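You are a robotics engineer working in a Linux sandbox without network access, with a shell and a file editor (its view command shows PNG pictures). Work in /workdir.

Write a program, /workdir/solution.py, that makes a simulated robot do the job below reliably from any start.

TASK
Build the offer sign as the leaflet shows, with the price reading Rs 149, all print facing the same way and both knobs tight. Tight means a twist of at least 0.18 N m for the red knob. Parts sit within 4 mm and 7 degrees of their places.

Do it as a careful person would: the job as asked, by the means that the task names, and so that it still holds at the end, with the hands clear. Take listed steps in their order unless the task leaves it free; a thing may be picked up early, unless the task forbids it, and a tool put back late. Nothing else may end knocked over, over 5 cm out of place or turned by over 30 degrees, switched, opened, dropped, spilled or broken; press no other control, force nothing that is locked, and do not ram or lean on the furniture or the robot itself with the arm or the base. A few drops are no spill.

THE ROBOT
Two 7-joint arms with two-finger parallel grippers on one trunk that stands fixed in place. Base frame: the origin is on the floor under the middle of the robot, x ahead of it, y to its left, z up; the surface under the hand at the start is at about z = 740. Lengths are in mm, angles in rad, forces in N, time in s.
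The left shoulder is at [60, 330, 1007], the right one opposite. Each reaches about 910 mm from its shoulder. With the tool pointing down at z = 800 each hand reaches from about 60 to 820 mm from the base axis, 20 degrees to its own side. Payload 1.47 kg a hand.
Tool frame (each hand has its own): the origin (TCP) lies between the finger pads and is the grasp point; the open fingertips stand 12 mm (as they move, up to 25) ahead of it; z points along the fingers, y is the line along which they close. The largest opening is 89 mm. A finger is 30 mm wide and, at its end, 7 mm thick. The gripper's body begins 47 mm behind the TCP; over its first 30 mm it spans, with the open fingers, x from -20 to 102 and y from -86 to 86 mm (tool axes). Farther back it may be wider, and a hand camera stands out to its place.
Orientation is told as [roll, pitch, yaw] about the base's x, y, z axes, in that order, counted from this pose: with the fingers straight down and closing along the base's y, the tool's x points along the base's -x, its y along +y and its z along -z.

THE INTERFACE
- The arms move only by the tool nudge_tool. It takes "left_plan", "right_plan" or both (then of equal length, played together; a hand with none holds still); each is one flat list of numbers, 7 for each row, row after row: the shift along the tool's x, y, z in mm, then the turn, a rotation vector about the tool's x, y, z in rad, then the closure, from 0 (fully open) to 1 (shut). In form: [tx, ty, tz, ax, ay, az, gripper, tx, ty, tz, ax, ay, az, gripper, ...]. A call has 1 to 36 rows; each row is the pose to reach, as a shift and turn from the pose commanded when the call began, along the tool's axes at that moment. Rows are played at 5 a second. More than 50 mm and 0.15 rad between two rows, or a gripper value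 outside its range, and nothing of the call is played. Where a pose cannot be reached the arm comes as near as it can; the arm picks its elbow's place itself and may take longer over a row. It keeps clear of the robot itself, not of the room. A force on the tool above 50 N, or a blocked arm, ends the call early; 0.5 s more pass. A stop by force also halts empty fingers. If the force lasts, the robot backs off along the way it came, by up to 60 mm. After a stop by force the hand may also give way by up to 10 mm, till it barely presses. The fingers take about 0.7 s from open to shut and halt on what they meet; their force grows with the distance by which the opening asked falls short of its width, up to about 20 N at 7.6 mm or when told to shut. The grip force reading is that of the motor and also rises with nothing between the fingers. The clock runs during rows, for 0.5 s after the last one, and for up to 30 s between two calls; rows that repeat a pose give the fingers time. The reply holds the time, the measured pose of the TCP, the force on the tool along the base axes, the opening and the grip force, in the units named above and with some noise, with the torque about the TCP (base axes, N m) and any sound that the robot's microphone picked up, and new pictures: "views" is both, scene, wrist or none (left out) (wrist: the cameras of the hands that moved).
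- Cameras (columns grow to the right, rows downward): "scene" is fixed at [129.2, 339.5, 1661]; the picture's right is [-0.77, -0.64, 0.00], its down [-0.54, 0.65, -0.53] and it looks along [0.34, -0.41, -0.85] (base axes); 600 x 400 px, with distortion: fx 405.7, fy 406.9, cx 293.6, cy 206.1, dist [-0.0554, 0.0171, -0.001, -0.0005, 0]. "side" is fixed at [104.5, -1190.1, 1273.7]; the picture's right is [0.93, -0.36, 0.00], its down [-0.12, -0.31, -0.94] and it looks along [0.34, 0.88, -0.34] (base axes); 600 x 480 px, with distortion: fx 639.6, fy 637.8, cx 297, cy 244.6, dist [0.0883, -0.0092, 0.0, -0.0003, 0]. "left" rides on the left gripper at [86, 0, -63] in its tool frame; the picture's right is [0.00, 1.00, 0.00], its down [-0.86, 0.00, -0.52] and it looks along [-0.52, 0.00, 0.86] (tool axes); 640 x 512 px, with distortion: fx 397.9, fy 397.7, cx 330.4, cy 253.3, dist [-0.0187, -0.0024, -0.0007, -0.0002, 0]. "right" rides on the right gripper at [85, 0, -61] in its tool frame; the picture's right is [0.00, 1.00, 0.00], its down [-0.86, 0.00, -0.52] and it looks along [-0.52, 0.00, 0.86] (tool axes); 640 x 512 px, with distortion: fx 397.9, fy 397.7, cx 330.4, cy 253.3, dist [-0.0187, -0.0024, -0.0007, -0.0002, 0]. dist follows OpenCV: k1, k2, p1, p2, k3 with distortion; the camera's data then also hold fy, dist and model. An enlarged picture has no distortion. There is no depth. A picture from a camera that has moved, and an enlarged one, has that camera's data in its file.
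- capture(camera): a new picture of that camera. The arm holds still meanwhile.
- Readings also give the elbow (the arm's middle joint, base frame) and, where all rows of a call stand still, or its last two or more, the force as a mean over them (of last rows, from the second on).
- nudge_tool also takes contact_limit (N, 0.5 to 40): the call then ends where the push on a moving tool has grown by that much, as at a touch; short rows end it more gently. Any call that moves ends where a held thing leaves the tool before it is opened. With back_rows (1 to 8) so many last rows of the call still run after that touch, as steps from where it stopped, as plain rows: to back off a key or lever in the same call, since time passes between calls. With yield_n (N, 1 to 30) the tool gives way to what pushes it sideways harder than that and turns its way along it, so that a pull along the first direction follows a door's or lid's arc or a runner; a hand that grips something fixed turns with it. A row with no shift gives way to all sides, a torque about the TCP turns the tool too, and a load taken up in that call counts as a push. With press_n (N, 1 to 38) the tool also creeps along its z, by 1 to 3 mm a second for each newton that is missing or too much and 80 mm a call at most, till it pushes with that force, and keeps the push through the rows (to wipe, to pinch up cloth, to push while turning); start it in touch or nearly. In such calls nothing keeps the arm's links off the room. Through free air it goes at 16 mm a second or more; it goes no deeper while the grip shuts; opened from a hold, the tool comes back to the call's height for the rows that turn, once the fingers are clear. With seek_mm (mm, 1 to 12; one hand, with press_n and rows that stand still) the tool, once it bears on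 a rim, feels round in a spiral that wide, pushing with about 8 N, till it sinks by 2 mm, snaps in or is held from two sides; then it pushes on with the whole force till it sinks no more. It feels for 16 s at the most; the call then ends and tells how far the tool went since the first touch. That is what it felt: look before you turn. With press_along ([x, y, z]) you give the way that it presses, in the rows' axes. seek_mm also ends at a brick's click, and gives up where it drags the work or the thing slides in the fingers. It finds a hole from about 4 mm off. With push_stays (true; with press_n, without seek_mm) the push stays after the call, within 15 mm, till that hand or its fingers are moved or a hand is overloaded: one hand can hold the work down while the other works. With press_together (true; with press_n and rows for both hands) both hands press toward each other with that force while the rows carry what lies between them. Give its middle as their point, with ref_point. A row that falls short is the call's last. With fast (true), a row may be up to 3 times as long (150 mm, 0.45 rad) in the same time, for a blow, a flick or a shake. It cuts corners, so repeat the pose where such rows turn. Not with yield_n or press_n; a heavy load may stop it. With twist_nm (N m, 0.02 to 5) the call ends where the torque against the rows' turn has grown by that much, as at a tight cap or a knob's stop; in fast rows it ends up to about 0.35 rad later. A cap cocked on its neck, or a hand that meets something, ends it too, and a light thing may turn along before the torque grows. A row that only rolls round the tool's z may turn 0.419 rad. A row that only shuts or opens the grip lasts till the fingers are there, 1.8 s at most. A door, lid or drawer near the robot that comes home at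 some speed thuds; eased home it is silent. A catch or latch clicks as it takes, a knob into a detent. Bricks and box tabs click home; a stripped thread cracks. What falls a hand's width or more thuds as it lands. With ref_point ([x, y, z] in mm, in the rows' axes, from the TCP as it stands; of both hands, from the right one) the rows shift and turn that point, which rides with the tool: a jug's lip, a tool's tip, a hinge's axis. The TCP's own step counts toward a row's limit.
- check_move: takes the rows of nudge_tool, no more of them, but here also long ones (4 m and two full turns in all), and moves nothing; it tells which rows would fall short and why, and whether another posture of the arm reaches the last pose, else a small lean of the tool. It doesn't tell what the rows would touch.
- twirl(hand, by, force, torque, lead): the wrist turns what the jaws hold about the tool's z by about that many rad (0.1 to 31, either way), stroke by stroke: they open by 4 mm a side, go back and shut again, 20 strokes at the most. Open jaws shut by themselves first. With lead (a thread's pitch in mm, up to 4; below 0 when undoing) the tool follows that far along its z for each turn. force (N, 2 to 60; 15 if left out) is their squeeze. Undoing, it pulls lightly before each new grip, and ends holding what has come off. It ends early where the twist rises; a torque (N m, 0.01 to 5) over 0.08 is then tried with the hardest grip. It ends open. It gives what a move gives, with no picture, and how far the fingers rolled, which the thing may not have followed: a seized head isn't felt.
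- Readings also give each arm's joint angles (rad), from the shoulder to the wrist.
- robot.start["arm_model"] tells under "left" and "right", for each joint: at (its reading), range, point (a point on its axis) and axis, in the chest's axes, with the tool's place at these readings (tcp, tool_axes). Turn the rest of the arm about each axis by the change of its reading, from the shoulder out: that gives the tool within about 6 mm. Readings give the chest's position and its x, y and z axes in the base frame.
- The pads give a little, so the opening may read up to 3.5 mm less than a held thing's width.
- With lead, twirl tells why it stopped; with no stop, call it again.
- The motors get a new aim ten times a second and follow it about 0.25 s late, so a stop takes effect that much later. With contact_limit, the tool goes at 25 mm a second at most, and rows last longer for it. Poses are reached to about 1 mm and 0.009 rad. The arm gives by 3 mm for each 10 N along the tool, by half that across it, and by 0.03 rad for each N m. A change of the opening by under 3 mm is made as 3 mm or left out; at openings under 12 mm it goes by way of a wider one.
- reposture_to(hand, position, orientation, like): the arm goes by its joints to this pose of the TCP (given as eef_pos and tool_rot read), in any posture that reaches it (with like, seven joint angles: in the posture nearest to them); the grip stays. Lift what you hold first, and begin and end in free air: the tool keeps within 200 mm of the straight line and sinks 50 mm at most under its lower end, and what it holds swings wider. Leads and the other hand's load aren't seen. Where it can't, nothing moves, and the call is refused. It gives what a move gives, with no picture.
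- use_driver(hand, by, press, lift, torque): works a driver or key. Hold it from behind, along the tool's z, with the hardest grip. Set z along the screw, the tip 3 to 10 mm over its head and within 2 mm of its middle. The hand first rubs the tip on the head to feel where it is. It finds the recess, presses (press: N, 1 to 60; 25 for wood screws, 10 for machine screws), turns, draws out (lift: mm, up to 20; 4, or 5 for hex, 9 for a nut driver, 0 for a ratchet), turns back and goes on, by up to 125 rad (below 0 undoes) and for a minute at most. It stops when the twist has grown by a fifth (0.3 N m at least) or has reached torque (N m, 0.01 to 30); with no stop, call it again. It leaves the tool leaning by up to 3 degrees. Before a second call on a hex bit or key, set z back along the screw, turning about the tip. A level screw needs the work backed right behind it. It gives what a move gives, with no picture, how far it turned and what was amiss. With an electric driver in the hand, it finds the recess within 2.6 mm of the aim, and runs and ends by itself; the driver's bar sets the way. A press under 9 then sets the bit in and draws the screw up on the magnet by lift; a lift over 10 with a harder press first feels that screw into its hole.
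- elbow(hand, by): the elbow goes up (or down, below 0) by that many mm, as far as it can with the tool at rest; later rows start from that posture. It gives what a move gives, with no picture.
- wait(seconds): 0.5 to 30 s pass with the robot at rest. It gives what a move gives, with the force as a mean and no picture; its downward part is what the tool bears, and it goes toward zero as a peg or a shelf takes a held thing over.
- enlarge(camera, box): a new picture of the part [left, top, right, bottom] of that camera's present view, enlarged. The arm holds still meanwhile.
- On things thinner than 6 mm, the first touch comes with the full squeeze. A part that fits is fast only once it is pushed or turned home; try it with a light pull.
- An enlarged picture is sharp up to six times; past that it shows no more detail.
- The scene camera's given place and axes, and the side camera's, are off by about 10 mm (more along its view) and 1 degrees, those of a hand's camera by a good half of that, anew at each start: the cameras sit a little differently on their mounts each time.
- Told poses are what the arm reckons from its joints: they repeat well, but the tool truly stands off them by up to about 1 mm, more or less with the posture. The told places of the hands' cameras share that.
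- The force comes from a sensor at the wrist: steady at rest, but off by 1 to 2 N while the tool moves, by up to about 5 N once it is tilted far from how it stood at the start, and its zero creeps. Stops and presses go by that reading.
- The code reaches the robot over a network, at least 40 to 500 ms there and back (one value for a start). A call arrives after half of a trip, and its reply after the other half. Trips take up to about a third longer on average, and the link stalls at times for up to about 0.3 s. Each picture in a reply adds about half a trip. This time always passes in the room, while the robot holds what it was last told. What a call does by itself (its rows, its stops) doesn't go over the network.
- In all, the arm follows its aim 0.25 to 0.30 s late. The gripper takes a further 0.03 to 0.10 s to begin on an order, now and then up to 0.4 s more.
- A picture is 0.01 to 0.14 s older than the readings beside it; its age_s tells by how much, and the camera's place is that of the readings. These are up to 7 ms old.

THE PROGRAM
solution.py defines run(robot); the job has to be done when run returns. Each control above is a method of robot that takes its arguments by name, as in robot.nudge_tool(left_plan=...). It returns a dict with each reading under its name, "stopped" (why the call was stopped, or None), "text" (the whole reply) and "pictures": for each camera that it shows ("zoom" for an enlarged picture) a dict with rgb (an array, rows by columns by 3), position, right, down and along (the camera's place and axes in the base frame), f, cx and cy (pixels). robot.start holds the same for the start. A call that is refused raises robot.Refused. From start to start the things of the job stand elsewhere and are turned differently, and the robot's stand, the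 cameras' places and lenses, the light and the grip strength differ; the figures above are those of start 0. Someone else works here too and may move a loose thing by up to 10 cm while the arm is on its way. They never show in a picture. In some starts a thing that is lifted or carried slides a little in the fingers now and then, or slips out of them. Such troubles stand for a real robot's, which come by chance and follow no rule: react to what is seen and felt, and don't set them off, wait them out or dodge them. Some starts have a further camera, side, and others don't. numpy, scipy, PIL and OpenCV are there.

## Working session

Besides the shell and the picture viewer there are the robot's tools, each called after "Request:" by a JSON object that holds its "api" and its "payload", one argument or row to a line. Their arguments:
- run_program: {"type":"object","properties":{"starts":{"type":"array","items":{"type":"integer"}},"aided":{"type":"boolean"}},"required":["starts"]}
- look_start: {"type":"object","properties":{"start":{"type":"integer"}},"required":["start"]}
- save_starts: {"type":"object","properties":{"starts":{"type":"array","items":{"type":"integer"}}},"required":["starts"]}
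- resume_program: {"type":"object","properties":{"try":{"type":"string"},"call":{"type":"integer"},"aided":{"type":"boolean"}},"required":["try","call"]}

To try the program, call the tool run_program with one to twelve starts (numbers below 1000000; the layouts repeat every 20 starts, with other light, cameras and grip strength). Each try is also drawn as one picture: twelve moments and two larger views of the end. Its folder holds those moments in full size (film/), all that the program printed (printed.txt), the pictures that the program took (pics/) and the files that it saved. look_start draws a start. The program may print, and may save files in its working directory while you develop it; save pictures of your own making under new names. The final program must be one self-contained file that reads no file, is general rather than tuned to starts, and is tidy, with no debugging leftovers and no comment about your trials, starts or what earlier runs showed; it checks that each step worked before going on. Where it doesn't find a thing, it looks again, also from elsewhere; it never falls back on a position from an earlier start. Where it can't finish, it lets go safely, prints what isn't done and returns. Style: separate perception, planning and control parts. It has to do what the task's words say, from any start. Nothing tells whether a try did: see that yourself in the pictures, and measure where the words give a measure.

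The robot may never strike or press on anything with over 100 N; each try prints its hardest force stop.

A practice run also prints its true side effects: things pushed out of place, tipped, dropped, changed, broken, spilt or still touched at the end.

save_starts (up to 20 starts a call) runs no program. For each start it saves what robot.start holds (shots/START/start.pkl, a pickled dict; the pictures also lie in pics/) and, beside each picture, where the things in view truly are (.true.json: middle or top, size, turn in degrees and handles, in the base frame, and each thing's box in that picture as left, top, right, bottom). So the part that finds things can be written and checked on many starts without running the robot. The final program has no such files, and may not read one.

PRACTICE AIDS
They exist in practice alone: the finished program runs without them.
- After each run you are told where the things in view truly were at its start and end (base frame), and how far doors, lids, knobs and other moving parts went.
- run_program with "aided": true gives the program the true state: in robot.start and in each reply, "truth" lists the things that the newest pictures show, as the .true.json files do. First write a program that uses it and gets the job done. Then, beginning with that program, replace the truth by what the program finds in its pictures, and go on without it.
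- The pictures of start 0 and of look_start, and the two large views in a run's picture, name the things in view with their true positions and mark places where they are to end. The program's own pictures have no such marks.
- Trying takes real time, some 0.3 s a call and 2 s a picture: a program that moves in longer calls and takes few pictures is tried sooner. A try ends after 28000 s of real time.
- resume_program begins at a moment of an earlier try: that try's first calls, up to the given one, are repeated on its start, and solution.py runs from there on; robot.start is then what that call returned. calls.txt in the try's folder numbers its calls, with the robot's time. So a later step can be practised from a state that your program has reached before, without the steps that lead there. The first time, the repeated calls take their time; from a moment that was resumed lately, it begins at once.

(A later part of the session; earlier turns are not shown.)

```bash
cd /workdir && cat src/e_plan.py
```

```text
from d_find import *

# =============================================================================
# Planning: reach, clearance and routes
# =============================================================================

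OPEN = 88.7
ROW_SHIFT, ROW_TURN = 48, 0.145


def tool_axes(yaw, pitch=0):
    return turn(EZ, yaw) @ turn(EY, pitch) @ TOOL_DOWN


def attitude(T):
    """A tool's lean from straight down as a rotation vector, and its yaw."""
    axis = np.cross(-EZ, T[:3, 2])
    swing = unit(axis) * np.arctan2(np.linalg.norm(axis), -T[2, 2])
    return swing, heading(-Rotation.from_rotvec(-swing).apply(T[:3, 0]))


def points_down(T):
    """Whether a tool leans little enough to work on the table."""
    return lean(T) > 180 - 53


def between(start, end, shift=ROW_SHIFT, angle=ROW_TURN):
    """Rows from one pose straight to another."""
    step = difference(end, start)
    count = int(np.ceil(max(np.linalg.norm(step[:3]) / shift, np.linalg.norm(step[3:]) / angle, 1)))
    return [stepped(start, step * k / count) for k in range(1, count + 1)]


class Reach:
    """What one arm can reach, reckoned from where its wrist has to be."""

    def __init__(self, shoulder):
        self.shoulder = shoulder

    def wrist(self, T):
        return T[:3, 3] - 246.7 * T[:3, 2] - self.shoulder

    def stretch(self, T):
        wrist, along = self.wrist(T), T[:3, 2]
        return np.linalg.norm(wrist - 76 * unit(wrist - along * (wrist @ along)))

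    def twist(self, T):
        """The tool's yaw against the arm, from 0 to 360 degrees; the last joint's stop lies at both ends."""
        return (attitude(T)[1] - heading(self.wrist(T))) % 360

    def strain(self, T):
        """0 for an easy pose, 1 or more for one out of reach."""
        return max(0, (self.stretch(T) - 560) / 80, (abs(self.twist(T) - 180) - 110) / 45,
                   (240 - np.linalg.norm(self.wrist(T)[:2])) / 90)

    def drawn_in(self, T):
        inward = unit(-self.wrist(T) * (1, 1, 0))
        while self.stretch(T) > 630 and self.wrist(T) @ inward < 0:
            T = shifted(T, 5 * inward)
        return T


def clearance(T, opening, obstacles, load=None, floor=TABLE):
    """The room round a hand and its load, which is a shape and its pose in the tool frame; 40 mm at most."""
    least = 40
    for frame, boxes in [(T, hand_boxes(opening))] + ([(T @ load[1], load[0].boxes)] if load else []):
        corners = apply(frame, box_corners(boxes).reshape(-1, 3))
        near = obstacles[((obstacles > corners.min(axis=0) - 40) & (obstacles < corners.max(axis=0) + 40)).all(axis=1)]
        least = min(least, distance(apply(inverse(frame), near), boxes), corners[:, 2].min() - floor)
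    return least


def route(reach, start, twist, goal, opening, obstacles, load):
    """Rows through free air to a goal, over or round what is in the way, or None.

    The way may be as narrow as its ends are, and has to widen with the distance from them.
    """
    (swing, yaw), (last_swing, last_yaw) = attitude(start), attitude(goal)
    sweep = reach.twist(goal) - twist - wrap(reach.twist(start) - twist)
    sweep += wrap(last_yaw - yaw - sweep)
    angle = np.radians(abs(sweep)) + np.linalg.norm(last_swing - swing)

    def at(position, share):
        lean_now = Rotation.from_rotvec(swing + share * (last_swing - swing)).as_matrix()
        return pose(position, lean_now @ tool_axes(yaw + share * sweep))

    def rows(stops, fineness):
        for (a, done), (b, share) in zip(stops, stops[1:]):
            count = int(np.ceil(fineness * max(np.linalg.norm(b - a) / ROW_SHIFT, (share - done) * angle / ROW_TURN)))
            yield from (at(a + (b - a) * k / count, done + (share - done) * k / count) for k in range(1, count + 1))
            if count and share in (0, 1):
                yield at(b, share)

    def room(T):
        return clearance(T, opening, obstacles, load, TABLE + 35)

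    ends = [(T[:3, 3], room(T)) for T in (start, goal)]

    def passable(T, widening):
        needed = min(20, *(least - 2 + widening * np.linalg.norm(T[:3, 3] - place) for place, least in ends))
        return reach.stretch(T) < 644 and room(T) > needed

    first, last = start[:3, 3], goal[:3, 3]
    ways = [[(first, 0), (last, 1)]]
    for height in np.arange(max(first[2], last[2]), 1200, 35):
        for bend in (0, -130, 130):
            places = (first, 0), ((first + last) / 2 + bend * EX, 0.5), (last, 1)
            high = [(reach.drawn_in(at((*place[:2], height), share))[:3, 3], share) for place, share in places]
            ways.append([(first, 0), *high, (last, 1)])
    return next((list(rows(way, 1)) for widening, way in itertools.product((0.15, 0.02), ways)
                 if all(passable(T, widening) for T in rows(way, 2))), None)


def looking_at(target, yaw, elevation, distance_to):
    """The tool pose from which a hand's camera has the target in the middle of its picture."""
    axes = tool_axes(yaw, elevation - 58.9)
    return pose(target - axes @ ((86, 0, -62) + distance_to * np.array([-0.517, 0, 0.856])), axes)


def viewpoint(reach, target, yaw, elevation, distance_to, obstacles, load=None, leeway=75):
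    """A pose to look from that is as near the wish as reach and room allow, or None."""
    options = []
    for aside, tilt, further in itertools.product(range(-leeway, leeway + 1, 15), (0, -10, 10, -20), (0, 50, 110)):
        wish = looking_at(target, yaw + aside, elevation + tilt, distance_to + further)
        T = reach.drawn_in(wish)
        off, strain = gap(T, wish)[0] / distance_to, reach.strain(T)
        if strain < 0.9 and off < 0.3 and elevation + tilt > 30:
            options.append((abs(aside) / 30 + abs(tilt) / 12 + further / 70 + 6 * off + strain ** 2, T))
    options.sort(key=lambda option: option[0])
    return next((T for _, T in options if clearance(T, OPEN, obstacles, load, TABLE + 30) > 25), None)


# =============================================================================
# Planning: grasps
# =============================================================================

STANDOFF = 55
SLACK = 8
STROKE = 36
PAD = lattice((-13.5, 0, -22.5), (13.5, 0, -1.5), 3)


@dataclass
class Handling:
    """How a kind of part is held, and how it goes in."""
    width: float        # between the fingers
    opening: float      # to come and go with
    spots: list         # where the middle of the pads may be, as (x, z)
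    floor: float        # the fingers stay above this z
    pitches: tuple
    entry: float        # how far above its seat it meets its hole
    clear: float        # how far above its seat it is clear of everything
    capture: float      # how far off it still finds its hole
    home: float = 4.5   # from how far above its seat it may be let go
    skew: float = 0.0   # how far it is turned once seated: a tab that lies flush on a wall can be jolted out


BLOCK = Handling(20, 44, [(0, 53)], 25, (0, 15, 30, 45), 10, 78, 1.3, skew=2.5)
HANDLING = {
    "post": Handling(12, 40, [(0, 112), (0, 88)], 62, (0, 20, 45), 22, 70, 2.0, home=9),
    "price rail": Handling(26, 46, [(25, 15), (-25, 15), (0, 15), (45, 15), (-45, 15)], 3, (0, 15, 30), 80.4, 114, 1.6),
    "top rail": Handling(10, 30, [(0, 24), (30, 24), (-30, 24), (0, 28.5)], 12, (0, 15, 30), 21, 34, 1.8, home=11),
    "knob": Handling(26.7, 45, [(0, 19)], 3, (0, 22), 4.8, 18, 1.25),
    "poster": Handling(1.2, 24, [(0, 60), (-30, 60), (30, 60)], 35, (0, 15, 30), 16, 30, 1.5, home=11),
    **dict.fromkeys(["block", *BLOCK_WIDTHS], BLOCK),
}


@dataclass(eq=False)
class Grasp:
    """The tool in a part's frame as the fingers come, and once they have squared the part up."""
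    tool: np.ndarray
    held: np.ndarray
    width: float
    opening: float
    cost: float = 0.0


def approach(T):
    """The most downward way in which open fingers can pass a part."""
    return unit(T[2, 1] * T[:3, 1] - EZ)


def grasp_pose(part, grasp):
    """Where the tool takes a part. The poster is stood upright in its slot, or it would bind there."""
    if part.kind == "poster" and lean(part.pose) < 10:
        upright = pose(rotation=turn(EX, -np.degrees(np.arcsin(part.pose[2, 1]))))
        return part.centred @ upright @ pose(-part.shape.middle) @ grasp.tool
    return part.pose @ grasp.tool


def standoff(T, by=STANDOFF):
    return shifted(T, -by * approach(T))


def grasp_at(part, spot, axes, width, opening, cost, floor=-np.inf, skew=np.eye(3)):
    """A grasp with the pads on a spot, drawn back until the fingers clear the ground; None if too little is held."""
    held, skew = pose(spot + (12 - fingertip(width)) * axes[:, 2], axes), pose(spot - skew @ spot, skew)
    corners = box_corners(finger_boxes(opening)).reshape(-1, 3) + (0, 0, fingertip(width) - fingertip(opening))
    for _ in range(30):
        if (apply(held, corners)[:, 2].min() > floor - 0.1
                and distance(apply(inverse(held), part.shape.skin), finger_boxes(opening)[-1:]) > 4
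                and apply(part.pose @ skew @ held, corners)[:, 2].min() > part.bottom + 2.4):
            break
        held = shifted(held, -axes[:, 2])
    pads, boxes = apply(held, PAD + (0, 0, fingertip(width)))[:, None], part.shape.boxes
    covered = ((pads > boxes[:, 0]) & (pads < boxes[:, 1]) | (np.abs(axes[:, 1]) > 0.99)).all(axis=2)
    area = 9 * covered.any(axis=1).sum()
    if area < 60:
        return None
    width = min(width, np.ptp(box_corners(boxes[covered.any(axis=0)]) @ axes[:, 1]))
    return Grasp(skew @ held, held, width, opening, cost + 300 / area)


def fitting_grasps(part):
    """The grasps with which a part can be put into the sign."""
    way = HANDLING[part.kind]
    yaws = np.arange(0, 360, 360 / max(2, part.shape.symmetry))
    pitches = sorted({sign * pitch for pitch in way.pitches for sign in (1, -1)})
    for (rank, (x, z)), yaw, pitch in itertools.product(enumerate(way.spots), yaws, pitches):
        axes, cost = tool_axes(yaw, pitch), 0.3 * rank + abs(pitch) / 10
        if points_down(part.pose[:3, :3] @ axes):
            yield grasp_at(part, np.array([x, 0, z]), axes, way.width, way.opening, cost, way.floor)


def passing_grasps(part):
    """Grasps by which a part can be lifted however it lies: square on two faces, or eased toward level fingers."""
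    rotation, corners = part.pose[:3, :3], part.shape.corners
    across = [turn(EZ, 36 * k) @ EY for k in range(5)] if part.kind == "knob" else np.eye(3)
    for axis, sign, pitch in itertools.product(across, (1, -1), (0, 22, -22, 45, -45)):
        closing, extent = sign * rotation @ axis, corners @ axis
        slope, width = np.degrees(np.arcsin(np.clip(closing[2], -1, 1))), np.ptp(extent)
        frame = rotation.T @ turn(EZ, heading(closing) - 90)
        axes = frame @ turn(EX, slope) @ turn(EY, pitch) @ TOOL_DOWN
        spots = [part.shape.middle + axis * ((extent.max() + extent.min()) / 2 - part.shape.middle @ axis)]
        if "rail" in part.kind:
            spots.append(spots[0] + axes[:, 2] * (((corners - spots[0]) @ axes[:, 2]).min() - 1) * (pitch == 0))
            spots = [spot + offset * EX for spot in spots for offset in (0, 35, -35)]
        for spot, ease in itertools.product(spots, (0, np.clip(slope, -20, 20))):
            if width < 56 and abs(slope - ease) < 46:
                cost = abs(pitch) / 20 + abs(spot[0]) / 30 + abs(ease) / 20
                yield grasp_at(part, spot, axes, width, width + 18, cost, skew=turn(frame[:, 0], -ease))


def pose_cost(reach, T, opening, obstacles, rise, floor=TABLE):
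    """How awkward a pose and the one above it are; infinite if they can't be taken."""
    strain = max(reach.strain(T), reach.strain(standoff(T, rise)))
    room = clearance(T, opening, obstacles, None, floor) if strain < 1 else 0
    way_in = min(clearance(standoff(T, by), opening, obstacles) for by in (30, STANDOFF)) if room >= 1 else 0
    if way_in < 1:
        return np.inf
    return 3 * strain ** 4 + 4 * ramp(-room, -8, -1) + 3 * ramp(-way_in, -6, -1)


def pick_options(reach, part, grasps, obstacles):
    """The grasps that a hand can take, with their costs, the best first."""
    options = [(grasp.cost + pose_cost(reach, grasp_pose(part, grasp), grasp.opening, obstacles, STANDOFF), grasp)
               for grasp in grasps if grasp]
    return sorted((option for option in options if option[0] < np.inf), key=lambda option: option[0])


def plan_seating(reach, part, grasp, goal, obstacles):
    """The cost and the turn about the seat's axis of the best way to seat a part that is held so."""
    if not points_down(grasp.held):
        return np.inf, 0
    return min((pose_cost(reach, goal @ pose(rotation=turn(EZ, yaw)) @ grasp.held, grasp.opening, obstacles,
                          HANDLING[part.kind].clear), yaw) for yaw in np.arange(0, 360, 360 / part.shape.symmetry))


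def plan_fitting(reach, part, grasps, goal, obstacles):
    """The cost and grasp of the best way to pick a part up and seat it; infinite and None if there is none."""
    best = np.inf, None
    for cost, grasp in pick_options(reach, part, grasps, obstacles):
        if cost > best[0]:
            break
        best = min(best, (cost + plan_seating(reach, part, grasp, goal, obstacles)[0], grasp), key=lambda plan: plan[0])
    return best


def righted(part, grasp):
    """The most upright attitude in which a hand can set a part down, and the height from which it has to let go."""
    rotation = part.pose[:3, :3]
    tool = rotation @ grasp.held[:3, :3]
    options = [Rotation.align_vectors([EZ], [rotation[:, 2]])[0].as_matrix(), np.eye(3)]
    options += [turn(tool[:, 1], angle) for angle in (90, -90)] + [turn(tool[:, 0], angle) for angle in (45, -45)]
    options = [option @ rotation for option in options if points_down(option @ tool)]
    best = max(options, key=lambda option: option[2, 2], default=rotation)
    if best[2, 2] < min(0.95, rotation[2, 2] + 0.3):
        best = rotation
    fingers = apply(grasp.held, box_corners(finger_boxes(grasp.width + SLACK)).reshape(-1, 3))
    return best, max(0.5, 2.5 + (part.shape.corners @ best[2]).min() - (fingers @ best[2]).min())


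def set_down_poses(reach, part, grasp, room, obstacles):
    """Poses on the bare table at which a held part can be let go; near, roomy and easy places come first."""
    rotation, drop = righted(part, grasp)
    places, rooms = GRID[::14, ::14].reshape(-1, 2), room[::14, ::14].ravel()
    away, out = (np.linalg.norm(places - point[:2], axis=1) for point in (part.middle, reach.shoulder))
    order = np.argsort(away + np.maximum(out, 550) - 3 * np.minimum(rooms, 70))
    for margin, limit in ((40, 1.5), (22, 3.5), (8, 7)):
        for place, yaw in itertools.product(places[order][rooms[order] > margin][:200], range(0, 360, 20)):
            T = resting(part.shape, turn(EZ, yaw) @ rotation, place, TABLE + drop)
            if (map_values(room, apply(T, part.shape.core)).min() > margin
                    and pose_cost(reach, T @ grasp.held, grasp.width + SLACK, obstacles, STANDOFF, TABLE - 8) < limit):
                yield T


def plan_set_down(reach, part, grasp, goal, room, obstacles):
    """Where to let go of a part so that it can next be fitted, or else be turned more upright; None without room."""
    poses = itertools.islice(set_down_poses(reach, part, grasp, room, obstacles), 150)
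    stands = [Body(part.kind, T, part.shape) for T in poses]
    if not stands:
        return None
    fitting = list(fitting_grasps(stands[0]))
    righting = [way for way in passing_grasps(stands[0])
                if way and righted(stands[0], way)[0][2, 2] > stands[0].pose[2, 2] + 0.3]
    ready = (stand for stand in stands if plan_fitting(reach, stand, fitting, goal, obstacles)[0] < 7)
    turnable = (stand for stand in stands
                if any(cost < 6 for cost, _ in pick_options(reach, stand, righting, obstacles)))
    return next(itertools.chain(ready, turnable, stands)).pose


def plan_strokes(reach, knob, rail, obstacles):
    """The cost of the best way to turn a knob, and a function that gives the tool's pose at each angle of a stroke.

    The fingers stand a little outside the knob's middle, so as to pass the ridge, and may lean to reach further.
    """
    outward = np.sign((knob.middle - rail.middle) @ rail.pose[:3, 0]) * rail.pose[:3, 0]
    axis = pose((*knob.pose[:2, 3], TABLE), turn(EZ, heading(outward)))

    def strokes(yaw, pitch):
        tips = pose((8, 0, max(165.5, 160 + 16 * np.sin(np.radians(pitch)))), turn(EY, -pitch) @ tool_axes(yaw))
        return lambda angle: axis @ pose(rotation=turn(EZ, angle)) @ tips @ pose((0, 0, -fingertip(27)))

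    def awkwardness(yaw, pitch):
        tools = [strokes(yaw, pitch)(angle) for angle in (-STROKE, 0, STROKE)]
        strain = max(reach.strain(T) for T in [*tools, raised(tools[1], 30)])
        return (3 * strain ** 4 + pitch / 10 - sum(min(clearance(T, 34, obstacles), 6) for T in tools)
                + 100 * (strain > 1 or np.ptp([reach.twist(T) for T in tools]) > 180))

    cost, *way = min((awkwardness(*way), *way) for way in itertools.product((0, 180), (0, 14, 27)))
    return cost, strokes(*way)


# =============================================================================
# Planning: drawing things near
# =============================================================================

AXLE = 60


def sockets(foot):
    return apply(foot, [(-SPAN, 0, 0), (SPAN, 0, 0)])


def workable(foot, reaches, clutter, limit):
    """Whether both hands reach both sockets, with room to work."""
    far = max(np.linalg.norm((place - reach.shoulder)[:2]) for place in sockets(foot) for reach in reaches)
    return far < limit and all(clearance(foot @ pose((x, 0, height), tool_axes(yaw)), 45, clutter) > 10
                               for x, height in ((-60, 140), (60, 140), (-108, 190), (108, 190)) for yaw in (0, 180))


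def trailed(foot, end, first, run, second):
    """The foot's poses when it is led by one socket: it swings about a point near its other end like a trailer."""
    axle = pose((-end * AXLE, 0, 0))
    poses = [foot @ axle]
    for step in (pose(rotation=turn(EZ, first)), pose((run, 0, 0)), pose(rotation=turn(EZ, second))):
        poses += between(poses[-1], poses[-1] @ step, 10, 0.06)
    return [T @ inverse(axle) for T in poses]


def drag_options(foot, end, room, reaches):
    """Swing, run and swing that keep the foot on the bare table, with costs that favour an easy reach."""
    swings, runs = np.arange(-96, 97, 6), np.arange(-220, 221, 10)
    first, run, second = np.meshgrid(swings, runs, swings, indexing="ij")
    way = np.exp(1j * np.radians(heading(foot[:3, 0]) + first))
    axle = complex(*apply(foot, (-end * AXLE, 0, 0))[:2]) + run * way
    way = way * np.exp(1j * np.radians(second))
    rim = lattice((-125, -50), (125, 50), 25)
    rim = rim[(np.abs(rim) == (125, 50)).any(axis=1)] @ (1, 1j) + end * AXLE
    spots = axle[..., None] + way[..., None] * rim
    margin = map_values(room, np.stack([spots.real, spots.imag], axis=-1)).min(axis=-1)
    i, j = len(swings) // 2, len(runs) // 2
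    free = margin >= min(8, margin[i, j, i])

    def unbroken(passable, middle, axis):
        halves = np.split(passable, [middle], axis)
        before = np.flip(np.logical_and.accumulate(np.flip(halves[0], axis), axis), axis)
        return np.concatenate([before, np.logical_and.accumulate(halves[1], axis)], axis)

    free = unbroken(free[:, j:j + 1, i:i + 1], i, 0) & unbroken(free[:, :, i:i + 1], j, 1) & unbroken(free, i, 2)
    far = np.max([np.abs(axle + way * (end * AXLE + x) - complex(*reach.shoulder[:2]))
                  for x in (-SPAN, SPAN) for reach in reaches], axis=0)
    effort = 1.5 * (np.abs(first) + np.abs(second)) + 0.5 * np.abs(run)
    cost = 6 * np.maximum(far, 660) + effort - 6 * np.minimum(margin, 25)
    return [(value, end, *moves) for value, *moves in zip(cost[free], first[free], run[free], second[free])]


def plan_drag(foot, reaches, room, obstacles, clutter):
    """The hand, its grasp on a socket and the foot's poses that bring the foot within easy reach, or None."""
    options = sorted(option for end in (1, -1) for option in drag_options(foot, end, room, reaches.values()))
    for _, end, *moves in options[:3000]:
        poses = trailed(foot, end, *moves)
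        if not workable(poses[-1], reaches.values(), clutter, np.inf):
            continue
        for yaw, (hand, reach) in itertools.product((0, 180, 90, 270), reaches.items()):
            tool = pose((end * SPAN, 0, PLATE_TOP + 4 + fingertip(22.8)), tool_axes(yaw))
            grasp = Grasp(tool, tool, 22.8, 45)
            tools = [T @ grasp.tool for T in [*poses[::3], poses[-1]]]
            if (np.ptp([reach.twist(T) for T in tools]) < 200
                    and all(pose_cost(reach, T, grasp.opening, obstacles, STANDOFF) < 2.5 for T in tools)):
                return hand, grasp, poses
    return None


def plan_pull(reach, tray, obstacles):
    """Where a hand can pinch the near rim of a tray, and the shift that draws the tray a little nearer; or None."""
    toward = apply(inverse(tray.pose), reach.shoulder)
    outward = max((EX, EY, -EX, -EY), key=lambda way: way @ toward)
    rim = ((tray.shape.corners @ outward).max() - 2) * outward + (8.5 + fingertip(4)) * EZ
    shift = 30 * tray.pose[:3, :3] @ outward
    for aside, yaw in itertools.product((0, 40, -40, 80, -80), (90, -90)):
        tool = tray.pose @ pose(rim + aside * np.cross(EZ, outward), tool_axes(heading(outward) + yaw))
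        if all(pose_cost(reach, T, 36, obstacles, STANDOFF) < 3 for T in (tool, shifted(tool, shift))):
            return tool, shift
    return None
```

```bash
cd /workdir && cat src/f_control.py src/b_parts.py
```

```text
from e_plan import *

# =============================================================================
# Control: one arm
# =============================================================================


class Setback(Exception):
    """A step didn't go as planned."""


class Arm:
    """One arm with its gripper and camera, and the part that it holds."""

    def __init__(self, robot, hand, readings):
        self.robot, self.hand, self.readings = robot, hand, readings
        self.side = 1 if hand == "left" else -1
        shoulder = np.array(readings["arm_model"][hand]["point"][0]) @ np.array(readings["chest axes"])
        self.reach = Reach(readings["chest position"] + shoulder)
        self.camera = Camera(readings["pictures"][hand], self.tool)
        self.aim, self.closure = self.tool, 0.0
        self.load = self.grip = self.width = self.release = None

    def reading(self, name):
        return np.array(self.readings[f"{self.hand}_{name}"])

    @property
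    def tool(self):
        rotation = Rotation.from_euler("xyz", self.reading("tool_rot")).as_matrix()
        return pose(self.reading("eef_pos"), rotation @ TOOL_DOWN)

    @property
    def opening(self):
        return float(np.clip(self.reading("gripper_width"), 0, OPEN))

    @property
    def empty(self):
        return self.opening < 0.3

    @property
    def firm(self):
        """Whether the fingers still hold the part by the faces on which they closed."""
        return abs(self.opening - self.width) < 3

    @property
    def pads(self):
        """A frame between the pads, with y along their closing and z as nearly downward as can be."""
        tool = self.tool @ pose((0, 0, fingertip(self.opening) - 12))
        return pose(tool[:3, 3], np.c_[np.cross(tool[:3, 1], approach(tool)), tool[:3, 1], approach(tool)])

    @property
    def twist(self):
        return 180 + self.side * np.degrees(self.reading("joint angles")[6])

    @property
    def cargo(self):
        return self.load and (self.load.shape, self.grip)

    @property
    def grasp(self):
        return Grasp(inverse(self.grip), inverse(self.grip), self.opening, self.release)

    def call(self, control, **arguments):
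        try:
            reply = getattr(self.robot, control)(**arguments)
        except self.robot.Refused as refusal:
            raise Setback(f"{control} was refused: {refusal}") from refusal
        self.readings.update(reply)
        return reply

    def play(self, poses, closures=None, **options):
        """Plays poses as rows, and returns why the arm stopped early, or None."""
        closures = closures or [self.closure] * len(poses)
        for first in range(0, len(poses), 18):
            batch = list(zip(poses, closures))[first:first + 18]
            rows = [np.r_[difference(inverse(self.aim) @ T, np.eye(4)), closure] for T, closure in batch]
            reply = self.call("nudge_tool", **{f"{self.hand}_plan": np.ravel(rows).tolist()}, **options)
            self.aim, self.closure = batch[-1]
            short = "out of reach" in reply["text"] and np.any(np.greater(gap(self.tool, self.aim), (3, 1.5)))
            stopped = reply["stopped"] or ("out of reach" if short else None)
            if stopped:
                self.aim = self.tool
            if self.load:
                self.load.pose = self.tool @ self.grip
            if stopped:
                return stopped
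        return None

    def line(self, goal, step=ROW_SHIFT, **options):
        return self.play([*between(self.aim, goal, step), goal], **options)

    def glide(self, poses):
        """Plays poses through free air, and learns how the arm comes to rest off its aim."""
        stopped = self.play(poses)
        if stopped:
            raise Setback(f"the {self.hand} arm stopped: {stopped}")
        self.aim = stepped(self.aim, 0.4 * difference(self.tool, self.aim))

    def shift_to(self, goal, step=ROW_SHIFT):
        self.glide([*between(self.aim, goal, step), goal])

    def travel(self, goal, obstacles, opening=None):
        """Goes to a pose by a clear route; empty fingers take the opening on the way."""
        if self.load or opening is None:
            opening = self.opening
        poses = route(self.reach, self.aim, self.twist, goal, max(opening, self.opening), obstacles, self.cargo)
        if poses is None:
            raise Setback(f"there is no clear way for the {self.hand} hand")
        if not self.load:
            self.closure = 1 - opening / OPEN
        self.glide(poses or [goal])

    def set_fingers(self, opening):
        self.play([self.aim], [1 - opening / OPEN])

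    def hold(self, part, grip, release):
        self.load, self.grip, self.width, self.release = part, grip, self.opening, release

    def let_go(self, opening=None):
        self.load = None
        self.set_fingers(opening or self.release)

    def wrench(self):
        """The mean force and torque on the resting tool."""
        self.call("wait", seconds=0.5)
        return np.r_[self.reading("wrist_force"), self.reading("wrist_torque")]

    def look(self):
        self.call("wait", seconds=0.5)
        picture = self.call("capture", camera=self.hand)["pictures"][self.hand]
        return View(picture, self.camera, self.tool, self.opening, self.load)

    def raise_elbow(self):
        self.call("elbow", hand=self.hand, by=150)
        self.aim = self.tool

    @property
    def plain_joints(self):
        """Roughly, the joint angles of the plain elbow-up posture at the present pose."""
        bearing = np.radians(heading(self.reach.wrist(self.tool)))
        return self.reading("joint angles") * (0, 0, 0, 1, 0, 0, 1) + (-self.side * bearing, 0, 0, 0, 0, 1.4, 0)

    @property
    def contortion(self):
        return np.abs(self.reading("joint angles") - self.plain_joints)[[0, 2, 4]].max()

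    def unwind(self):
        try:
            self.call("reposture_to", hand=self.hand, position=self.reading("eef_pos").tolist(),
                      orientation=self.reading("tool_rot").tolist(), like=self.plain_joints.tolist())
        except Setback:
            self.raise_elbow()
        self.aim = self.tool
from a_geom import *

# =============================================================================
# The parts. Each has its origin under its middle, z up and its print toward -y.
# =============================================================================

TABLE = 740.0
SPAN = 100.0
# Heights above the table in the finished sign.
PLATE_TOP, SOCKET_TOP, COLLAR_TOP, SHOULDER, RAIL_TOP, STUD_TOP = 12, 34, 66.6, 147, 157, 168
BLOCK_WIDTHS = {"Rs": 44, "1": 30, "4": 38, "9": 39, "5": 40, "7": 37}
POCKETS = {"Rs": -59.7, "1": -18.6, "4": 19.4, "9": 61.9}
LABEL_Y = -36.1
STARS = np.arange(-60, 61, 30)
# The strokes of each block's print, as lines through points (x, z) of its face.
STROKES = {
    "Rs": [[(-16, 23), (-16, 52), (-6, 52), (-1, 48), (-1, 42), (-6, 38), (-16, 38)], [(-9, 38), (-1, 23)],
           [(14, 39), (10, 41), (6, 38), (7, 34), (14, 30), (15, 26), (10, 23), (6, 25)]],
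    "1": [[(0, 18), (0, 59)]],
    "4": [[(-12, 59), (-12, 38), (12, 38)], [(12, 59), (12, 18)]],
    "9": [[(12, 38), (-12, 38), (-12, 59), (12, 59), (12, 18), (-12, 18)]],
    "5": [[(12, 59), (-12, 59), (-12, 38), (12, 38), (12, 18), (-12, 18)]],
    "7": [[(-12, 59), (12, 59), (12, 18)]],
}


def foot_shape():
    shape = Shape("dark")
    shape.block(250, 100, 0, PLATE_TOP, radius=3)
    for x in (-SPAN, SPAN):
        shape.block(22.8, 22.8, PLATE_TOP, SOCKET_TOP, radius=0.4, x=x)
        shape.rectangle(x, 0, SOCKET_TOP, 16.5, 16.5)
    shape.rectangle(0, LABEL_Y, PLATE_TOP + 0.6, 131, 19.1)
    shape.marks = "dark", lattice((-118, -20, PLATE_TOP), (118, 44, PLATE_TOP), 12)
    return shape


def post_shape():
    shape = Shape(None, symmetry=4)
    shape.block(11.9, 11.9, 0, 135, radius=0.5)
    shape.block(20.8, 20.8, 49.4, 54.6, radius=0.4)
    shape.solid((-2.2, -2.2, 135), (2.2, 2.2, 155))
    shape.rod(3, 136, 154)
    shape.circle(0, 156, 2)
    shape.marks = "white", np.vstack([lattice((-8, -8, 53), (8, 8, 53), 16), lattice((-3, -3, 135), (3, 3, 135), 6)])
    return shape


def price_rail_shape():
    shape = Shape("red")
    shape.block(226, 25.9, 0, 16, radius=0.5)
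    for x in (-SPAN, SPAN):
        shape.rectangle(x, 0, 16, 15, 15)
        shape.rectangle(x, 0, 0, 15, 15, up=-1)
    for x in POCKETS.values():
        shape.rectangle(x, 0, 16, 21.5, 11.5)
    return shape


def top_rail_shape():
    shape = Shape("black", symmetry=2)
    shape.block(226, 26, 0, 9.8, radius=0.5)
    shape.block(161, 10, 9.8, 26, radius=0.3)
    shape.rectangle(0, 0, 26, 156, 4.5)
    for x in (-SPAN, SPAN):
        shape.circle(x, 9.8, 3.5)
    return shape


def block_shape(width):
    shape = Shape("white")
    shape.block(width, 19.9, 10, 66, radius=0.8)
    shape.block(20, 10, 0, 10, radius=0.5)
    return shape


def knob_shape():
    shape = Shape("red", symmetry=10)
    shape.prism(10, 14.06, 5, 16)
    shape.circle(0, 16, 3.3)
    shape.rod(7.8, 0, 5)
    for half in ((13.2, 4.3), (11.0, 8.2), (4.3, 13.2)):
        shape.solid((-half[0], -half[1], 5), (*half, 16))
    shape.solid((-5.5, -5.5, 0), (5.5, 5.5, 5))
    return shape


def poster_shape():
    """Its lower edge is left out, as a slot hides that."""
    shape = Shape(None)
    shape.block(150, 1.2, 0, 70)
    shape.edge((-75, -0.6, 52), (75, -0.6, 52), -EY)
    shape.edges = shape.edges[shape.edges[:, 2] > 18]
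    shape.marks = "yellow", lattice((-66, 0, 29), (66, 0, 47), 20)
    return shape


def tray_shape(length, width):
    shape = Shape(None)
    x, y = length / 2, width / 2
    for low, high in (((-x, -y), (x, 4 - y)), ((-x, y - 4), (x, y)), ((-x, -y), (4 - x, y)), ((x - 4, -y), (x, y))):
        shape.solid((*low, 8), (*high, 14))
    return shape


def jaws_shape():
    """The outline of the open fingers as the hand's camera sees it, in the tool frame."""
    shape = Shape(None)
    shape.solid((-1, -1, -1), (1, 1, 1))
    for side in (1, -1):
        shape.edge((15, 52.6 * side, 3), (15, 52.6 * side, 10), EX, side * EY)
        shape.edge((15, 48.6 * side, 11), (15, 51.6 * side, 11), EX, EZ)
        shape.edge((13, 44.6 * side, 10.55), (-12, 44.6 * side, 10.55), -side * EY, EZ)
        shape.edge((-14, 44.6 * side, 8.5), (-14, 44.6 * side, -3.5), -side * EY, -EX)
    shape.marks = "black", lattice((0, -48, 0), (0, 48, 0), 96)
    return shape


SHAPES = {"jaws": jaws_shape(), "foot": foot_shape(), "post": post_shape(), "price rail": price_rail_shape(),
          "top rail": top_rail_shape(), "knob": knob_shape(), "poster": poster_shape(),
          "block": block_shape(38), **{text: block_shape(width) for text, width in BLOCK_WIDTHS.items()}}


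@dataclass(eq=False)
class Body:
    """A thing in the room, the views that it was found in, and whether its front is known."""
    kind: str
    pose: np.ndarray
    shape: Shape = None
    views: list = field(default_factory=list)
    support: float = 0.0
    read: bool = False

    def __post_init__(self):
        self.shape = self.shape or SHAPES[self.kind]

    @property
    def middle(self):
        return apply(self.pose, self.shape.middle)

    @property
    def centred(self):
        return pose(self.middle, self.pose[:3, :3])

    @property
    def bottom(self):
        return apply(self.pose, self.shape.corners)[:, 2].min()

    @property
    def top(self):
        return apply(self.pose, self.shape.corners)[:, 2].max()


def fingertip(opening):
    """How far the fingertips stand ahead of the TCP."""
    return np.sqrt(55 ** 2 - (opening / 2 - 9) ** 2) - 29.7


def finger_boxes(opening):
    """Both fingers with their links and the palm, in the tool frame."""
    half, tip = opening / 2, fingertip(opening)
    finger = np.array([[(-16, half, tip - 42), (16, half + 7, tip)],
                       [(-9, half + 7, tip - 42), (9, half + 14, tip - 6)],
                       [(-14, half + 1, tip - 62), (14, half + 22, tip - 42)],
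                       [(-14, 0.6 * half, tip - 95), (14, 0.74 * half + 53.5, tip - 52)]])
    mirrored = np.sort(finger * (1, -1, 1), axis=1)
    return np.concatenate([finger, mirrored, [[(-22, -54, -80), (22, 54, -47)]]])


def hand_boxes(opening):
    """The whole hand with its wrist and camera, in the tool frame."""
    rest = [[(-38, -54, -150), (38, 54, -80)], [(-45, -45, -290), (45, 45, -150)],
            [(70, -15, -94), (108, 15, -56)], [(30, -7, -130), (80, 7, -80)], [(-60, -20, -116), (-30, 20, -74)]]
    return np.concatenate([finger_boxes(opening), rest])
```

```bash
cd /workdir && cat src/c_vision.py
```

```text
from b_parts import *

# =============================================================================
# Perception: pictures
# =============================================================================


def ramp(values, low, high):
    return np.clip((values - low) / (high - low), 0, 1)


class Camera:
    """A hand's camera: its told place on the tool, how far it sits off that, and how it shows the table's colour."""

    def __init__(self, picture, tool):
        axes = Rotation.from_matrix(np.c_[picture["right"], picture["down"], picture["along"]])
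        self.mount = inverse(tool) @ pose(picture["position"], axes.as_matrix())
        self.error = np.eye(4)
        self.table_colour = None


class View:
    """One picture, without distortion, and what rode on the hand when it was taken."""

    def __init__(self, picture, camera, tool, opening, load=None):
        self.camera, self.tool, self.load = camera, tool, load
        self.screens = [(None, tool, finger_boxes(opening))] + ([(load, load.pose, load.shape.boxes)] if load else [])
        self.focal, self.centre = picture["f"], np.array([picture["cx"], picture["cy"]])
        rgb = np.ascontiguousarray(picture["rgb"])
        if "dist" in picture:
            lens = np.array([[self.focal, 0, picture["cx"]], [0, picture["fy"], picture["cy"]], [0, 0, 1]])
            ideal = lens.copy()
            ideal[1, 1] = self.focal
            rgb = cv2.undistort(rgb, lens, np.array(picture["dist"], float), None, ideal)
        self.image = cv2.GaussianBlur(rgb.astype(np.float32), (0, 0), 0.8)
        self.told = tool @ camera.mount
        self.tones = {}

    @property
    def pose(self):
        return self.told @ self.camera.error

    def project(self, points):
        """Pixels of base-frame points, and whether each lies in the picture."""
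        local = apply(inverse(self.pose), points)
        pixels = self.centre + self.focal * local[..., :2] / np.maximum(local[..., 2:], 1)
        inside = (pixels > 4) & (pixels < np.array(self.image.shape[1::-1]) - 5)
        return pixels, inside.all(axis=-1) & (local[..., 2] > 30)

    def hides(self, points, others, target):
        """Which base-frame points lie behind the fingers, what they hold, or other bodies."""
        eye, result = self.pose[:3, 3], np.zeros(len(points), bool)
        for body, T, boxes in self.screens + [(body, body.pose, body.shape.boxes) for body in others]:
            if body is not target:
                back = inverse(T)
                result |= hidden(apply(back, points), apply(back, eye), boxes, -0.8)
        return result

    def clear(self):
        """The part of the picture that the fingers and their load leave free."""
        if "clear" not in self.tones:
            mask = np.ones(self.image.shape[:2], np.uint8)
            for _, T, boxes in self.screens:
                for corners in box_corners(boxes + [[-2], [2]]):
                    pixels = np.clip(self.project(apply(T, corners))[0], -3e3, 3e3)
                    cv2.fillConvexPoly(mask, cv2.convexHull(pixels.astype(np.int32)), 0)
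            self.tones["clear"] = mask
        return np.float32(self.tones["clear"])

    def tone(self, name):
        """How much each pixel looks like a material, from 0 to 1."""
        if name not in self.tones:
            self.tones[name] = np.uint8(255 * tone_map(self.image, self.camera.table_colour, name) + 0.5)
        return self.tones[name] / np.float32(255)

    def tones_at(self, name, points, others, target):
        """How much each of some base-frame points looks like a material, leaving out the hidden ones."""
        pixels, inside = self.project(points)
        return sample(self.tone(name), pixels[None])[0][inside & ~self.hides(points, others, target)]


def sample(image, pixels):
    pixels = pixels.astype(np.float32)
    return cv2.remap(image, pixels[..., 0], pixels[..., 1], cv2.INTER_LINEAR, borderMode=cv2.BORDER_REPLICATE)


def chroma(colours):
    """Greenness, warmth and brightness, all as logarithms."""
    red, green, blue = np.moveaxis(np.log(colours + 12), -1, 0)
    return green - (red + blue) / 2, red - blue, (red + green + blue) / 3


def table_colour(views):
    """The commonest colour among the greenish greys of some pictures."""
    colours = np.concatenate([view.image[::6, ::6][view.clear()[::6, ::6] > 0] for view in views])
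    green, warm, bright = chroma(colours)
    plain = (np.abs(warm + 0.1) < 0.4) & (bright > np.log(55))
    return np.median(colours[plain & (green > np.percentile(green[plain], 50))], axis=0)


def tone_map(image, table, name):
    green, warm, bright = (value - reference for value, reference in zip(chroma(image), chroma(table)))
    if name == "yellow":
        return ramp(green, 0.05, 0.12) * ramp(warm, 0.15, 0.35) * ramp(3 * green - warm, -0.3, -0.15)
    if name == "red":
        return ramp(-green, 0.2, 0.32) * ramp(warm, 0.35, 0.55)
    if name == "wood":
        return ramp(warm, 0.28, 0.4) * ramp(-np.abs(green + 0.04), -0.16, -0.1)
    green = green - 0.04 * ramp(image.mean(axis=2), 205, 235)
    if name == "table":
        return ramp(-np.abs(green), -0.07, -0.03) * ramp(-np.abs(warm), -0.32, -0.2) * ramp(bright, -1.1, -0.9)
    grey = ramp(-green, 0.03, 0.065) * ramp(green, -0.25, -0.17) * ramp(-warm, -0.42, -0.3)
    if name == "dark":
        return grey * ramp(-bright, -0.3, -0.1)
    if name == "black":
        return ramp(-bright, 0.3, 0.55) * ramp(-warm, -0.32, -0.2) * np.maximum(grey, ramp(-bright, 0.8, 1.0))
    return grey * ramp(bright, -0.5, -0.1)


# =============================================================================
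# Perception: fitting a part's edges to pictures
# =============================================================================


def visible_edges(shape, eye, stride=1):
    """Edge points that an eye in the part's frame sees, their directions, their outward sides,
    and which of them lie on the outline."""
    edges = shape.edges[::stride]
    points, along, first, second, radius = edges[:, :3], edges[:, 3:6], edges[:, 6:9], edges[:, 9:12], edges[:, 12:13]
    rays = unit(points - eye)
    facing = [(normal * rays).sum(axis=1) < -0.02 for normal in (first, second)]
    rim = facing[0] ^ facing[1]
    outward = unit(np.cross(along, rays))
    outward *= np.where((outward * (first + second)).sum(axis=1) < 0, -1, 1)[:, None]
    lift = np.where(rim[:, None], outward, unit(first + second))
    points = points + np.abs(radius) * lift
    seen = np.where(radius[:, 0] < 0, rim, facing[0] | facing[1])
    seen &= ~hidden(points + (0.3 + 0.5 * np.maximum(radius, 0)) * lift - 0.3 * rays, eye, shape.boxes, 0.1)
    rim &= ~hidden(eye + 3 * (points + 0.65 * outward - eye), eye, shape.boxes, 0)
    return points[seen], along[seen], outward[seen], rim[seen]


class Edges:
    """A body's edges as one view should show them, and what the picture holds across each."""

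    def __init__(self, view, body, T, others, spacing):
        camera = view.pose
        self.view, self.shape = view, body.shape
        self.scale = view.focal / np.linalg.norm(body.middle - camera[:3, 3])
        stride = int(np.ceil(spacing / self.scale))
        points, along, outward, rim = visible_edges(body.shape, apply(inverse(T), camera[:3, 3]), stride)
        points = apply(T, points)
        pixels, keep = view.project(points)
        keep &= ~view.hides(points, others, body)
        self.pixels, self.rim, points = pixels[keep], rim[keep], points[keep]
        local = apply(inverse(camera), points)
        along, outward = (v[keep] @ T[:3, :3].T @ camera[:3, :3] for v in (along, outward))
        along, outward = (v[:, :2] * local[:, 2:] - local[:, :2] * v[:, 2:] for v in (along, outward))
        self.normals = unit(along[:, ::-1] * (1, -1))
        self.normals *= np.where((self.normals * outward).sum(axis=1) < 0, -1, 1)[:, None]
        pull = np.c_[self.normals, -(self.normals * local[:, :2]).sum(axis=1) / local[:, 2]]
        pull = (view.focal / local[:, 2:] * pull) @ camera[:3, :3].T
        self.slopes = np.c_[pull, np.cross(points, pull)]

    def __len__(self):
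        return len(self.pixels)

    def across(self, image, reach):
        lines = self.pixels[:, None] + np.arange(-reach, reach + 1)[:, None] * self.normals[:, None]
        along = 1.5 * self.normals[:, None, ::-1] * (1, -1)
        return sum(sample(image, lines + k * along) for k in (-1, 0, 1)) / 3

    def steps(self, reach):
        """The picture's slope across each edge, and the strength of its peaks from 0 to 1."""
        colours = self.across(self.view.image, reach + 1)
        slope = np.linalg.norm(colours[:, 2:] - colours[:, :-2], axis=2)
        contrast = slope / (colours[:, 1:-1].mean(axis=2) + 30)
        peaks = np.zeros(slope.shape, bool)
        peaks[:, 1:-1] = (slope[:, 1:-1] >= slope[:, 2:]) & (slope[:, 1:-1] > slope[:, :-2])
        return slope, peaks * contrast ** 2 / (contrast ** 2 + 0.1 ** 2)

    def nearest(self, reach):
        """The offset in pixels and the strength of the picture's edge next to each point."""
        slope, strength = self.steps(reach + 1)
        offsets, rows = np.arange(-reach - 1, reach + 2), np.arange(len(self))
        best = np.clip((strength * np.exp(-2 * (offsets / reach) ** 2)).argmax(axis=1), 1, 2 * reach + 1)
        before, at, after = (slope[rows, best + k] for k in (-1, 0, 1))
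        fraction = np.clip(0.5 * (before - after) / np.minimum(before - 2 * at + after, -1e-6), -0.5, 0.5)
        return offsets[best] + fraction, strength[rows, best]

    def merits(self, reach):
        """A function of blur: how well each point would sit at each offset, by edges and by colour."""
        strength = self.steps(reach)[1] * np.where(self.rim, 1.0, 0.5)[:, None]
        if self.shape.tone:
            drop = -np.gradient(self.across(self.view.tone(self.shape.tone), reach), axis=1)
            strength = 0.6 * strength + 1.5 * self.rim[:, None] * drop

        def blurred(blur):
            table = gaussian_filter1d(strength, blur, axis=1, mode="constant") * 2.5 * blur
            return np.clip(table, -0.5, 1.2 if self.shape.tone else 0.8)
        return blurred


def search(body, views, freedom, others, start, size, random):
    """The best pose within about `size` times the freedom, by narrowing random trials."""
    T = twisted(body.pose, freedom @ start)
    sets = [edges for edges in (Edges(view, body, T, others, 6) for view in views) if len(edges) > 3]
    if not sets:
        return start
    slopes = [edges.slopes @ freedom for edges in sets]
    reaches = [int(np.clip(2.5 * size * np.linalg.norm(slope, axis=1).max(), 4, 80)) for slope in slopes]
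    merits = [edges.merits(reach) for edges, reach in zip(sets, reaches)]
    trials = size * random.standard_normal((1500, 6))
    for fineness in (7, 12, 20, 32):
        trials[0] = 0
        total = -0.004 * sum(map(len, sets)) * ((start + trials) ** 2).sum(axis=1)
        for slope, reach, merit in zip(slopes, reaches, merits):
            columns = np.clip(slope @ trials.T + reach + 0.5, 0, 2 * reach).astype(np.intp)
            total += np.take_along_axis(merit(max(0.9, reach / fineness)), columns, axis=1).sum(axis=0)
        best = trials[np.argsort(-total)[:30]]
        scatter = (best - best.mean(axis=0)) / np.sqrt(len(best))
        noise = 0.6 * random.standard_normal((900, 30)) @ scatter + 0.03 * size * random.standard_normal((900, 6))
        trials = np.vstack([best[:1], best, best[np.arange(900) % 30 // 2] + noise])
    return start + best[:3].mean(axis=0)


def faces(view, T):
    """Whether a view looks at the front of a part with this pose."""
    return unit(view.pose[:3, 3] - T[:3, 3]) @ T[:3, 1] < -0.2


def colour_match(body, T, views, others):
    """How well the views show a body's own colour where it would be, from 0 to 1. The hand shades what it holds."""
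    tone, points = body.shape.marks or (body.shape.tone, body.shape.core)
    points, values = apply(T, points), []
    for view in views:
        if view.load is not body and (body.kind != "poster" or faces(view, T)):
            values.extend(view.tones_at(tone, points, others, body))
    return ramp(np.mean([0.65, *values]), 0.2, 0.65)


@dataclass
class Fit:
    """A pose; for each view the share and the count of its edge points; and how well the views fix it."""
    pose: np.ndarray
    shares: list
    counts: list
    colour: float
    information: np.ndarray

    @property
    def support(self):
        return self.colour * np.dot(self.shares, self.counts) / (sum(self.counts) + 10)

    @property
    def evidence(self):
        """Edge points borne out, less those that are missing."""
        return np.dot(self.colour * np.array(self.shares) - 0.45, self.counts)


def fit(body, views, freedom, others=(), rounds=(1.0, 0.35)):
    """Fits a body to the views. Each view may be off a little, as the arm's readings are."""
    random, state = np.random.default_rng(0), np.zeros(6)
    for size in rounds:
        state = search(body, views, freedom, others, state, size, random)
    play = spread(pose(body.middle), 0.4, 0.1)
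    offsets = np.zeros((len(views), 6))
    for width in (2.0, 1.4, 1.0, 0.8):
        T = twisted(body.pose, freedom @ state)
        normal, right, terms, shares, counts = np.eye(6), -state, [], [], []
        for view, offset in zip(views, offsets):
            edges = Edges(view, body, twisted(T, play @ offset), others, 3)
            tolerance = width * max(1.0, 0.25 * edges.scale)
            misses, strength = edges.nearest(int(2 * tolerance + 1)) if len(edges) else np.zeros((2, 0))
            weights = 0.3 * strength / (1 + (misses / tolerance) ** 2) ** 2 / tolerance ** 2
            shared, own = edges.slopes @ freedom, edges.slopes @ play
            misses_before = misses + own @ offset
            solver = np.linalg.solve(np.eye(6) + own.T * weights @ own, own.T * weights)
            weighed = shared.T * weights - (shared.T * weights @ own) @ solver
            normal, right = normal + weighed @ shared, right + weighed @ misses_before
            terms.append((solver, misses_before, shared))
            worth = np.where(edges.rim, 1.0, 0.4)
            hits = ramp(strength, 0.15, 0.5) * ramp(-np.abs(misses) / tolerance, -2.0, -1.0)
            shares.append(hits @ worth / max(worth.sum(), 1))
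            counts.append(worth.sum())
        step = np.linalg.solve(normal, right)
        offsets = [solver @ (misses - shared @ step) for solver, misses, shared in terms]
        state = state + step
    back = np.linalg.inv(freedom)
    T = twisted(body.pose, freedom @ state)
    return Fit(T, shares, counts, colour_match(body, T, views, others), back.T @ (normal - np.eye(6)) @ back)


def follow(body, views, others, frame, shifts, turns, wider=4):
    """Fits a body where it is thought to be, or further off if the pictures clearly say so."""
    near = fit(body, views, spread(frame, shifts, turns), others, (0.6,))
    shifts, turns = (np.where(np.greater_equal(sizes, 1), wider, 1) * sizes for sizes in (shifts, turns))
    far = fit(body, views, spread(frame, shifts, turns), others)
    return far if far.evidence > near.evidence + 0.03 * sum(near.counts) + 2 else near


def shunt(body, views, others):
    """Moves a long part along its length if the views clearly say so; its few cross edges are easily mistaken."""
    start, fits = body.pose, []
    for by in (0, -16, 16, -32, 32):
        body.pose = start @ pose((by, 0, 0))
        fits.append(fit(body, views, spread(body.centred, (6, 1.5, 1.5), (2, 1, 1)), others))
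    best, body.pose = max(fits, key=lambda result: result.support), start
    if best.support > fits[0].support + 0.06:
        body.pose, body.support = best.pose, best.support


def follow_held(part, view, others, pads):
    """Updates a held part's pose from the hand's view; the z axis of the pads' frame is the way in which it can slide.

    It counts as unmoved unless a short slide, a long one or any move at all explains clearly more of the picture.
    """
    before, room = part.pose, part.top - pads[2, 3] + 12
    sway = 0.8 + 0.15 * abs((part.middle - pads[:3, 3]) @ pads[:3, 0])
    best = fit(part, [view], spread(pads, 0.3, (0.4, 0.25, 0.4)), others, ())
    if best.counts[0] < 40:
        return
    for slide, shifts, pitch, margin in ((3, (0.6, 0.4, 3), sway, 0.9), (room / 2, (2, 0.4, room / 4), 3, 1.3),
                                         (0, (5, 0.4, 5), 10, 1.3)):
        part.pose = shifted(before, slide * pads[:3, 2])
        moved = fit(part, [view], spread(pads, shifts, (0.6, pitch, 0.6)), others)
        if moved.shares[0] > best.shares[0] + margin / np.sqrt(moved.counts[0] + 1):
            best = moved
    part.pose = best.pose if best.support > 0.35 else before


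# =============================================================================
# Perception: maps of the table
# =============================================================================

CELL = 2.5
MAP_X, MAP_Y = np.arange(200, 1040, CELL), np.arange(-680, 680, CELL)
GRID = np.stack(np.meshgrid(MAP_X, MAP_Y, indexing="ij"), axis=-1)


def layer(view, image, height):
    """A picture drawn onto a level plane."""
    corner = np.array([[0, CELL, MAP_X[0]], [CELL, 0, MAP_Y[0]], [0, 0, height], [0, 0, 1]])
    lens = np.array([[view.focal, 0, view.centre[0]], [0, view.focal, view.centre[1]], [0, 0, 1]])
    mapping = lens @ inverse(view.pose)[:3] @ corner
    drawn = cv2.warpPerspective(image, mapping, GRID.shape[1::-1], flags=cv2.INTER_LINEAR | cv2.WARP_INVERSE_MAP)
    ahead = (GRID - view.pose[:2, 3]) @ view.pose[:2, 2] + (height - view.pose[2, 3]) * view.pose[2, 2] > 0
    return drawn * (ahead if drawn.ndim == 2 else ahead[..., None])


def tone_slice(views, tone, height):
    """How much the views agree that a material fills each cell of a level plane."""
    seen = sum(layer(view, view.clear(), height) for view in views)
    votes = sum(layer(view, view.clear() * view.tone(tone), height) for view in views)
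    return (votes / (seen + 0.1)) ** 2


def rectangle_kernel(length, width, yaw, border):
    """Weights that average over a turned rectangle, less its surroundings."""
    reach = int((np.hypot(length, width) / 2 + border) / CELL) + 1
    x, y = np.mgrid[-reach:reach + 1, -reach:reach + 1] * CELL
    c, s = np.cos(np.radians(yaw)), np.sin(np.radians(yaw))
    outside = np.maximum(np.abs(c * x + s * y) - length / 2, np.abs(c * y - s * x) - width / 2)
    inner, outer = ramp(-outside, -1, 1), ramp(outside, 1, 3) * ramp(-outside, -border - 1, -border + 1)
    return (inner / inner.sum() - outer / outer.sum()).astype(np.float32)


def peaks(scores, least, apart, most):
    """The cells of a map's highest peaks."""
    scores, found = scores.copy(), []
    while len(found) < most and scores.max() > least:
        cell = np.unravel_index(scores.argmax(), scores.shape)
        found.append(cell)
        cv2.circle(scores, (int(cell[1]), int(cell[0])), int(apart / CELL), -1, -1)
    return found


def rectangles(plane, length, width, least, most):
    """Places and headings at which a map shows a rectangle."""
    rows, columns = np.nonzero(plane > least)
    if not len(rows):
        return []
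    crop = np.s_[max(rows.min() - 8, 0):rows.max() + 9, max(columns.min() - 8, 0):columns.max() + 9]
    yaws = np.arange(0, 180, 5 if length > 100 else 15 if length > width else 180)
    scores = np.array([cv2.filter2D(plane[crop], -1, rectangle_kernel(length, width, yaw, 10),
                                    borderType=cv2.BORDER_CONSTANT) for yaw in yaws])
    cells = peaks(scores.max(axis=0), least, 0.45 * length + 6, most)
    return [(GRID[crop][cell], yaws[scores[:, cell[0], cell[1]].argmax()]) for cell in cells]


def map_values(plane, points):
    cells = (np.asarray(points)[..., :2] - (MAP_X[0], MAP_Y[0])) / CELL + 0.5
    cells = np.clip(cells, 0, np.array(plane.shape) - 1).astype(int)
    return plane[cells[..., 0], cells[..., 1]]
```

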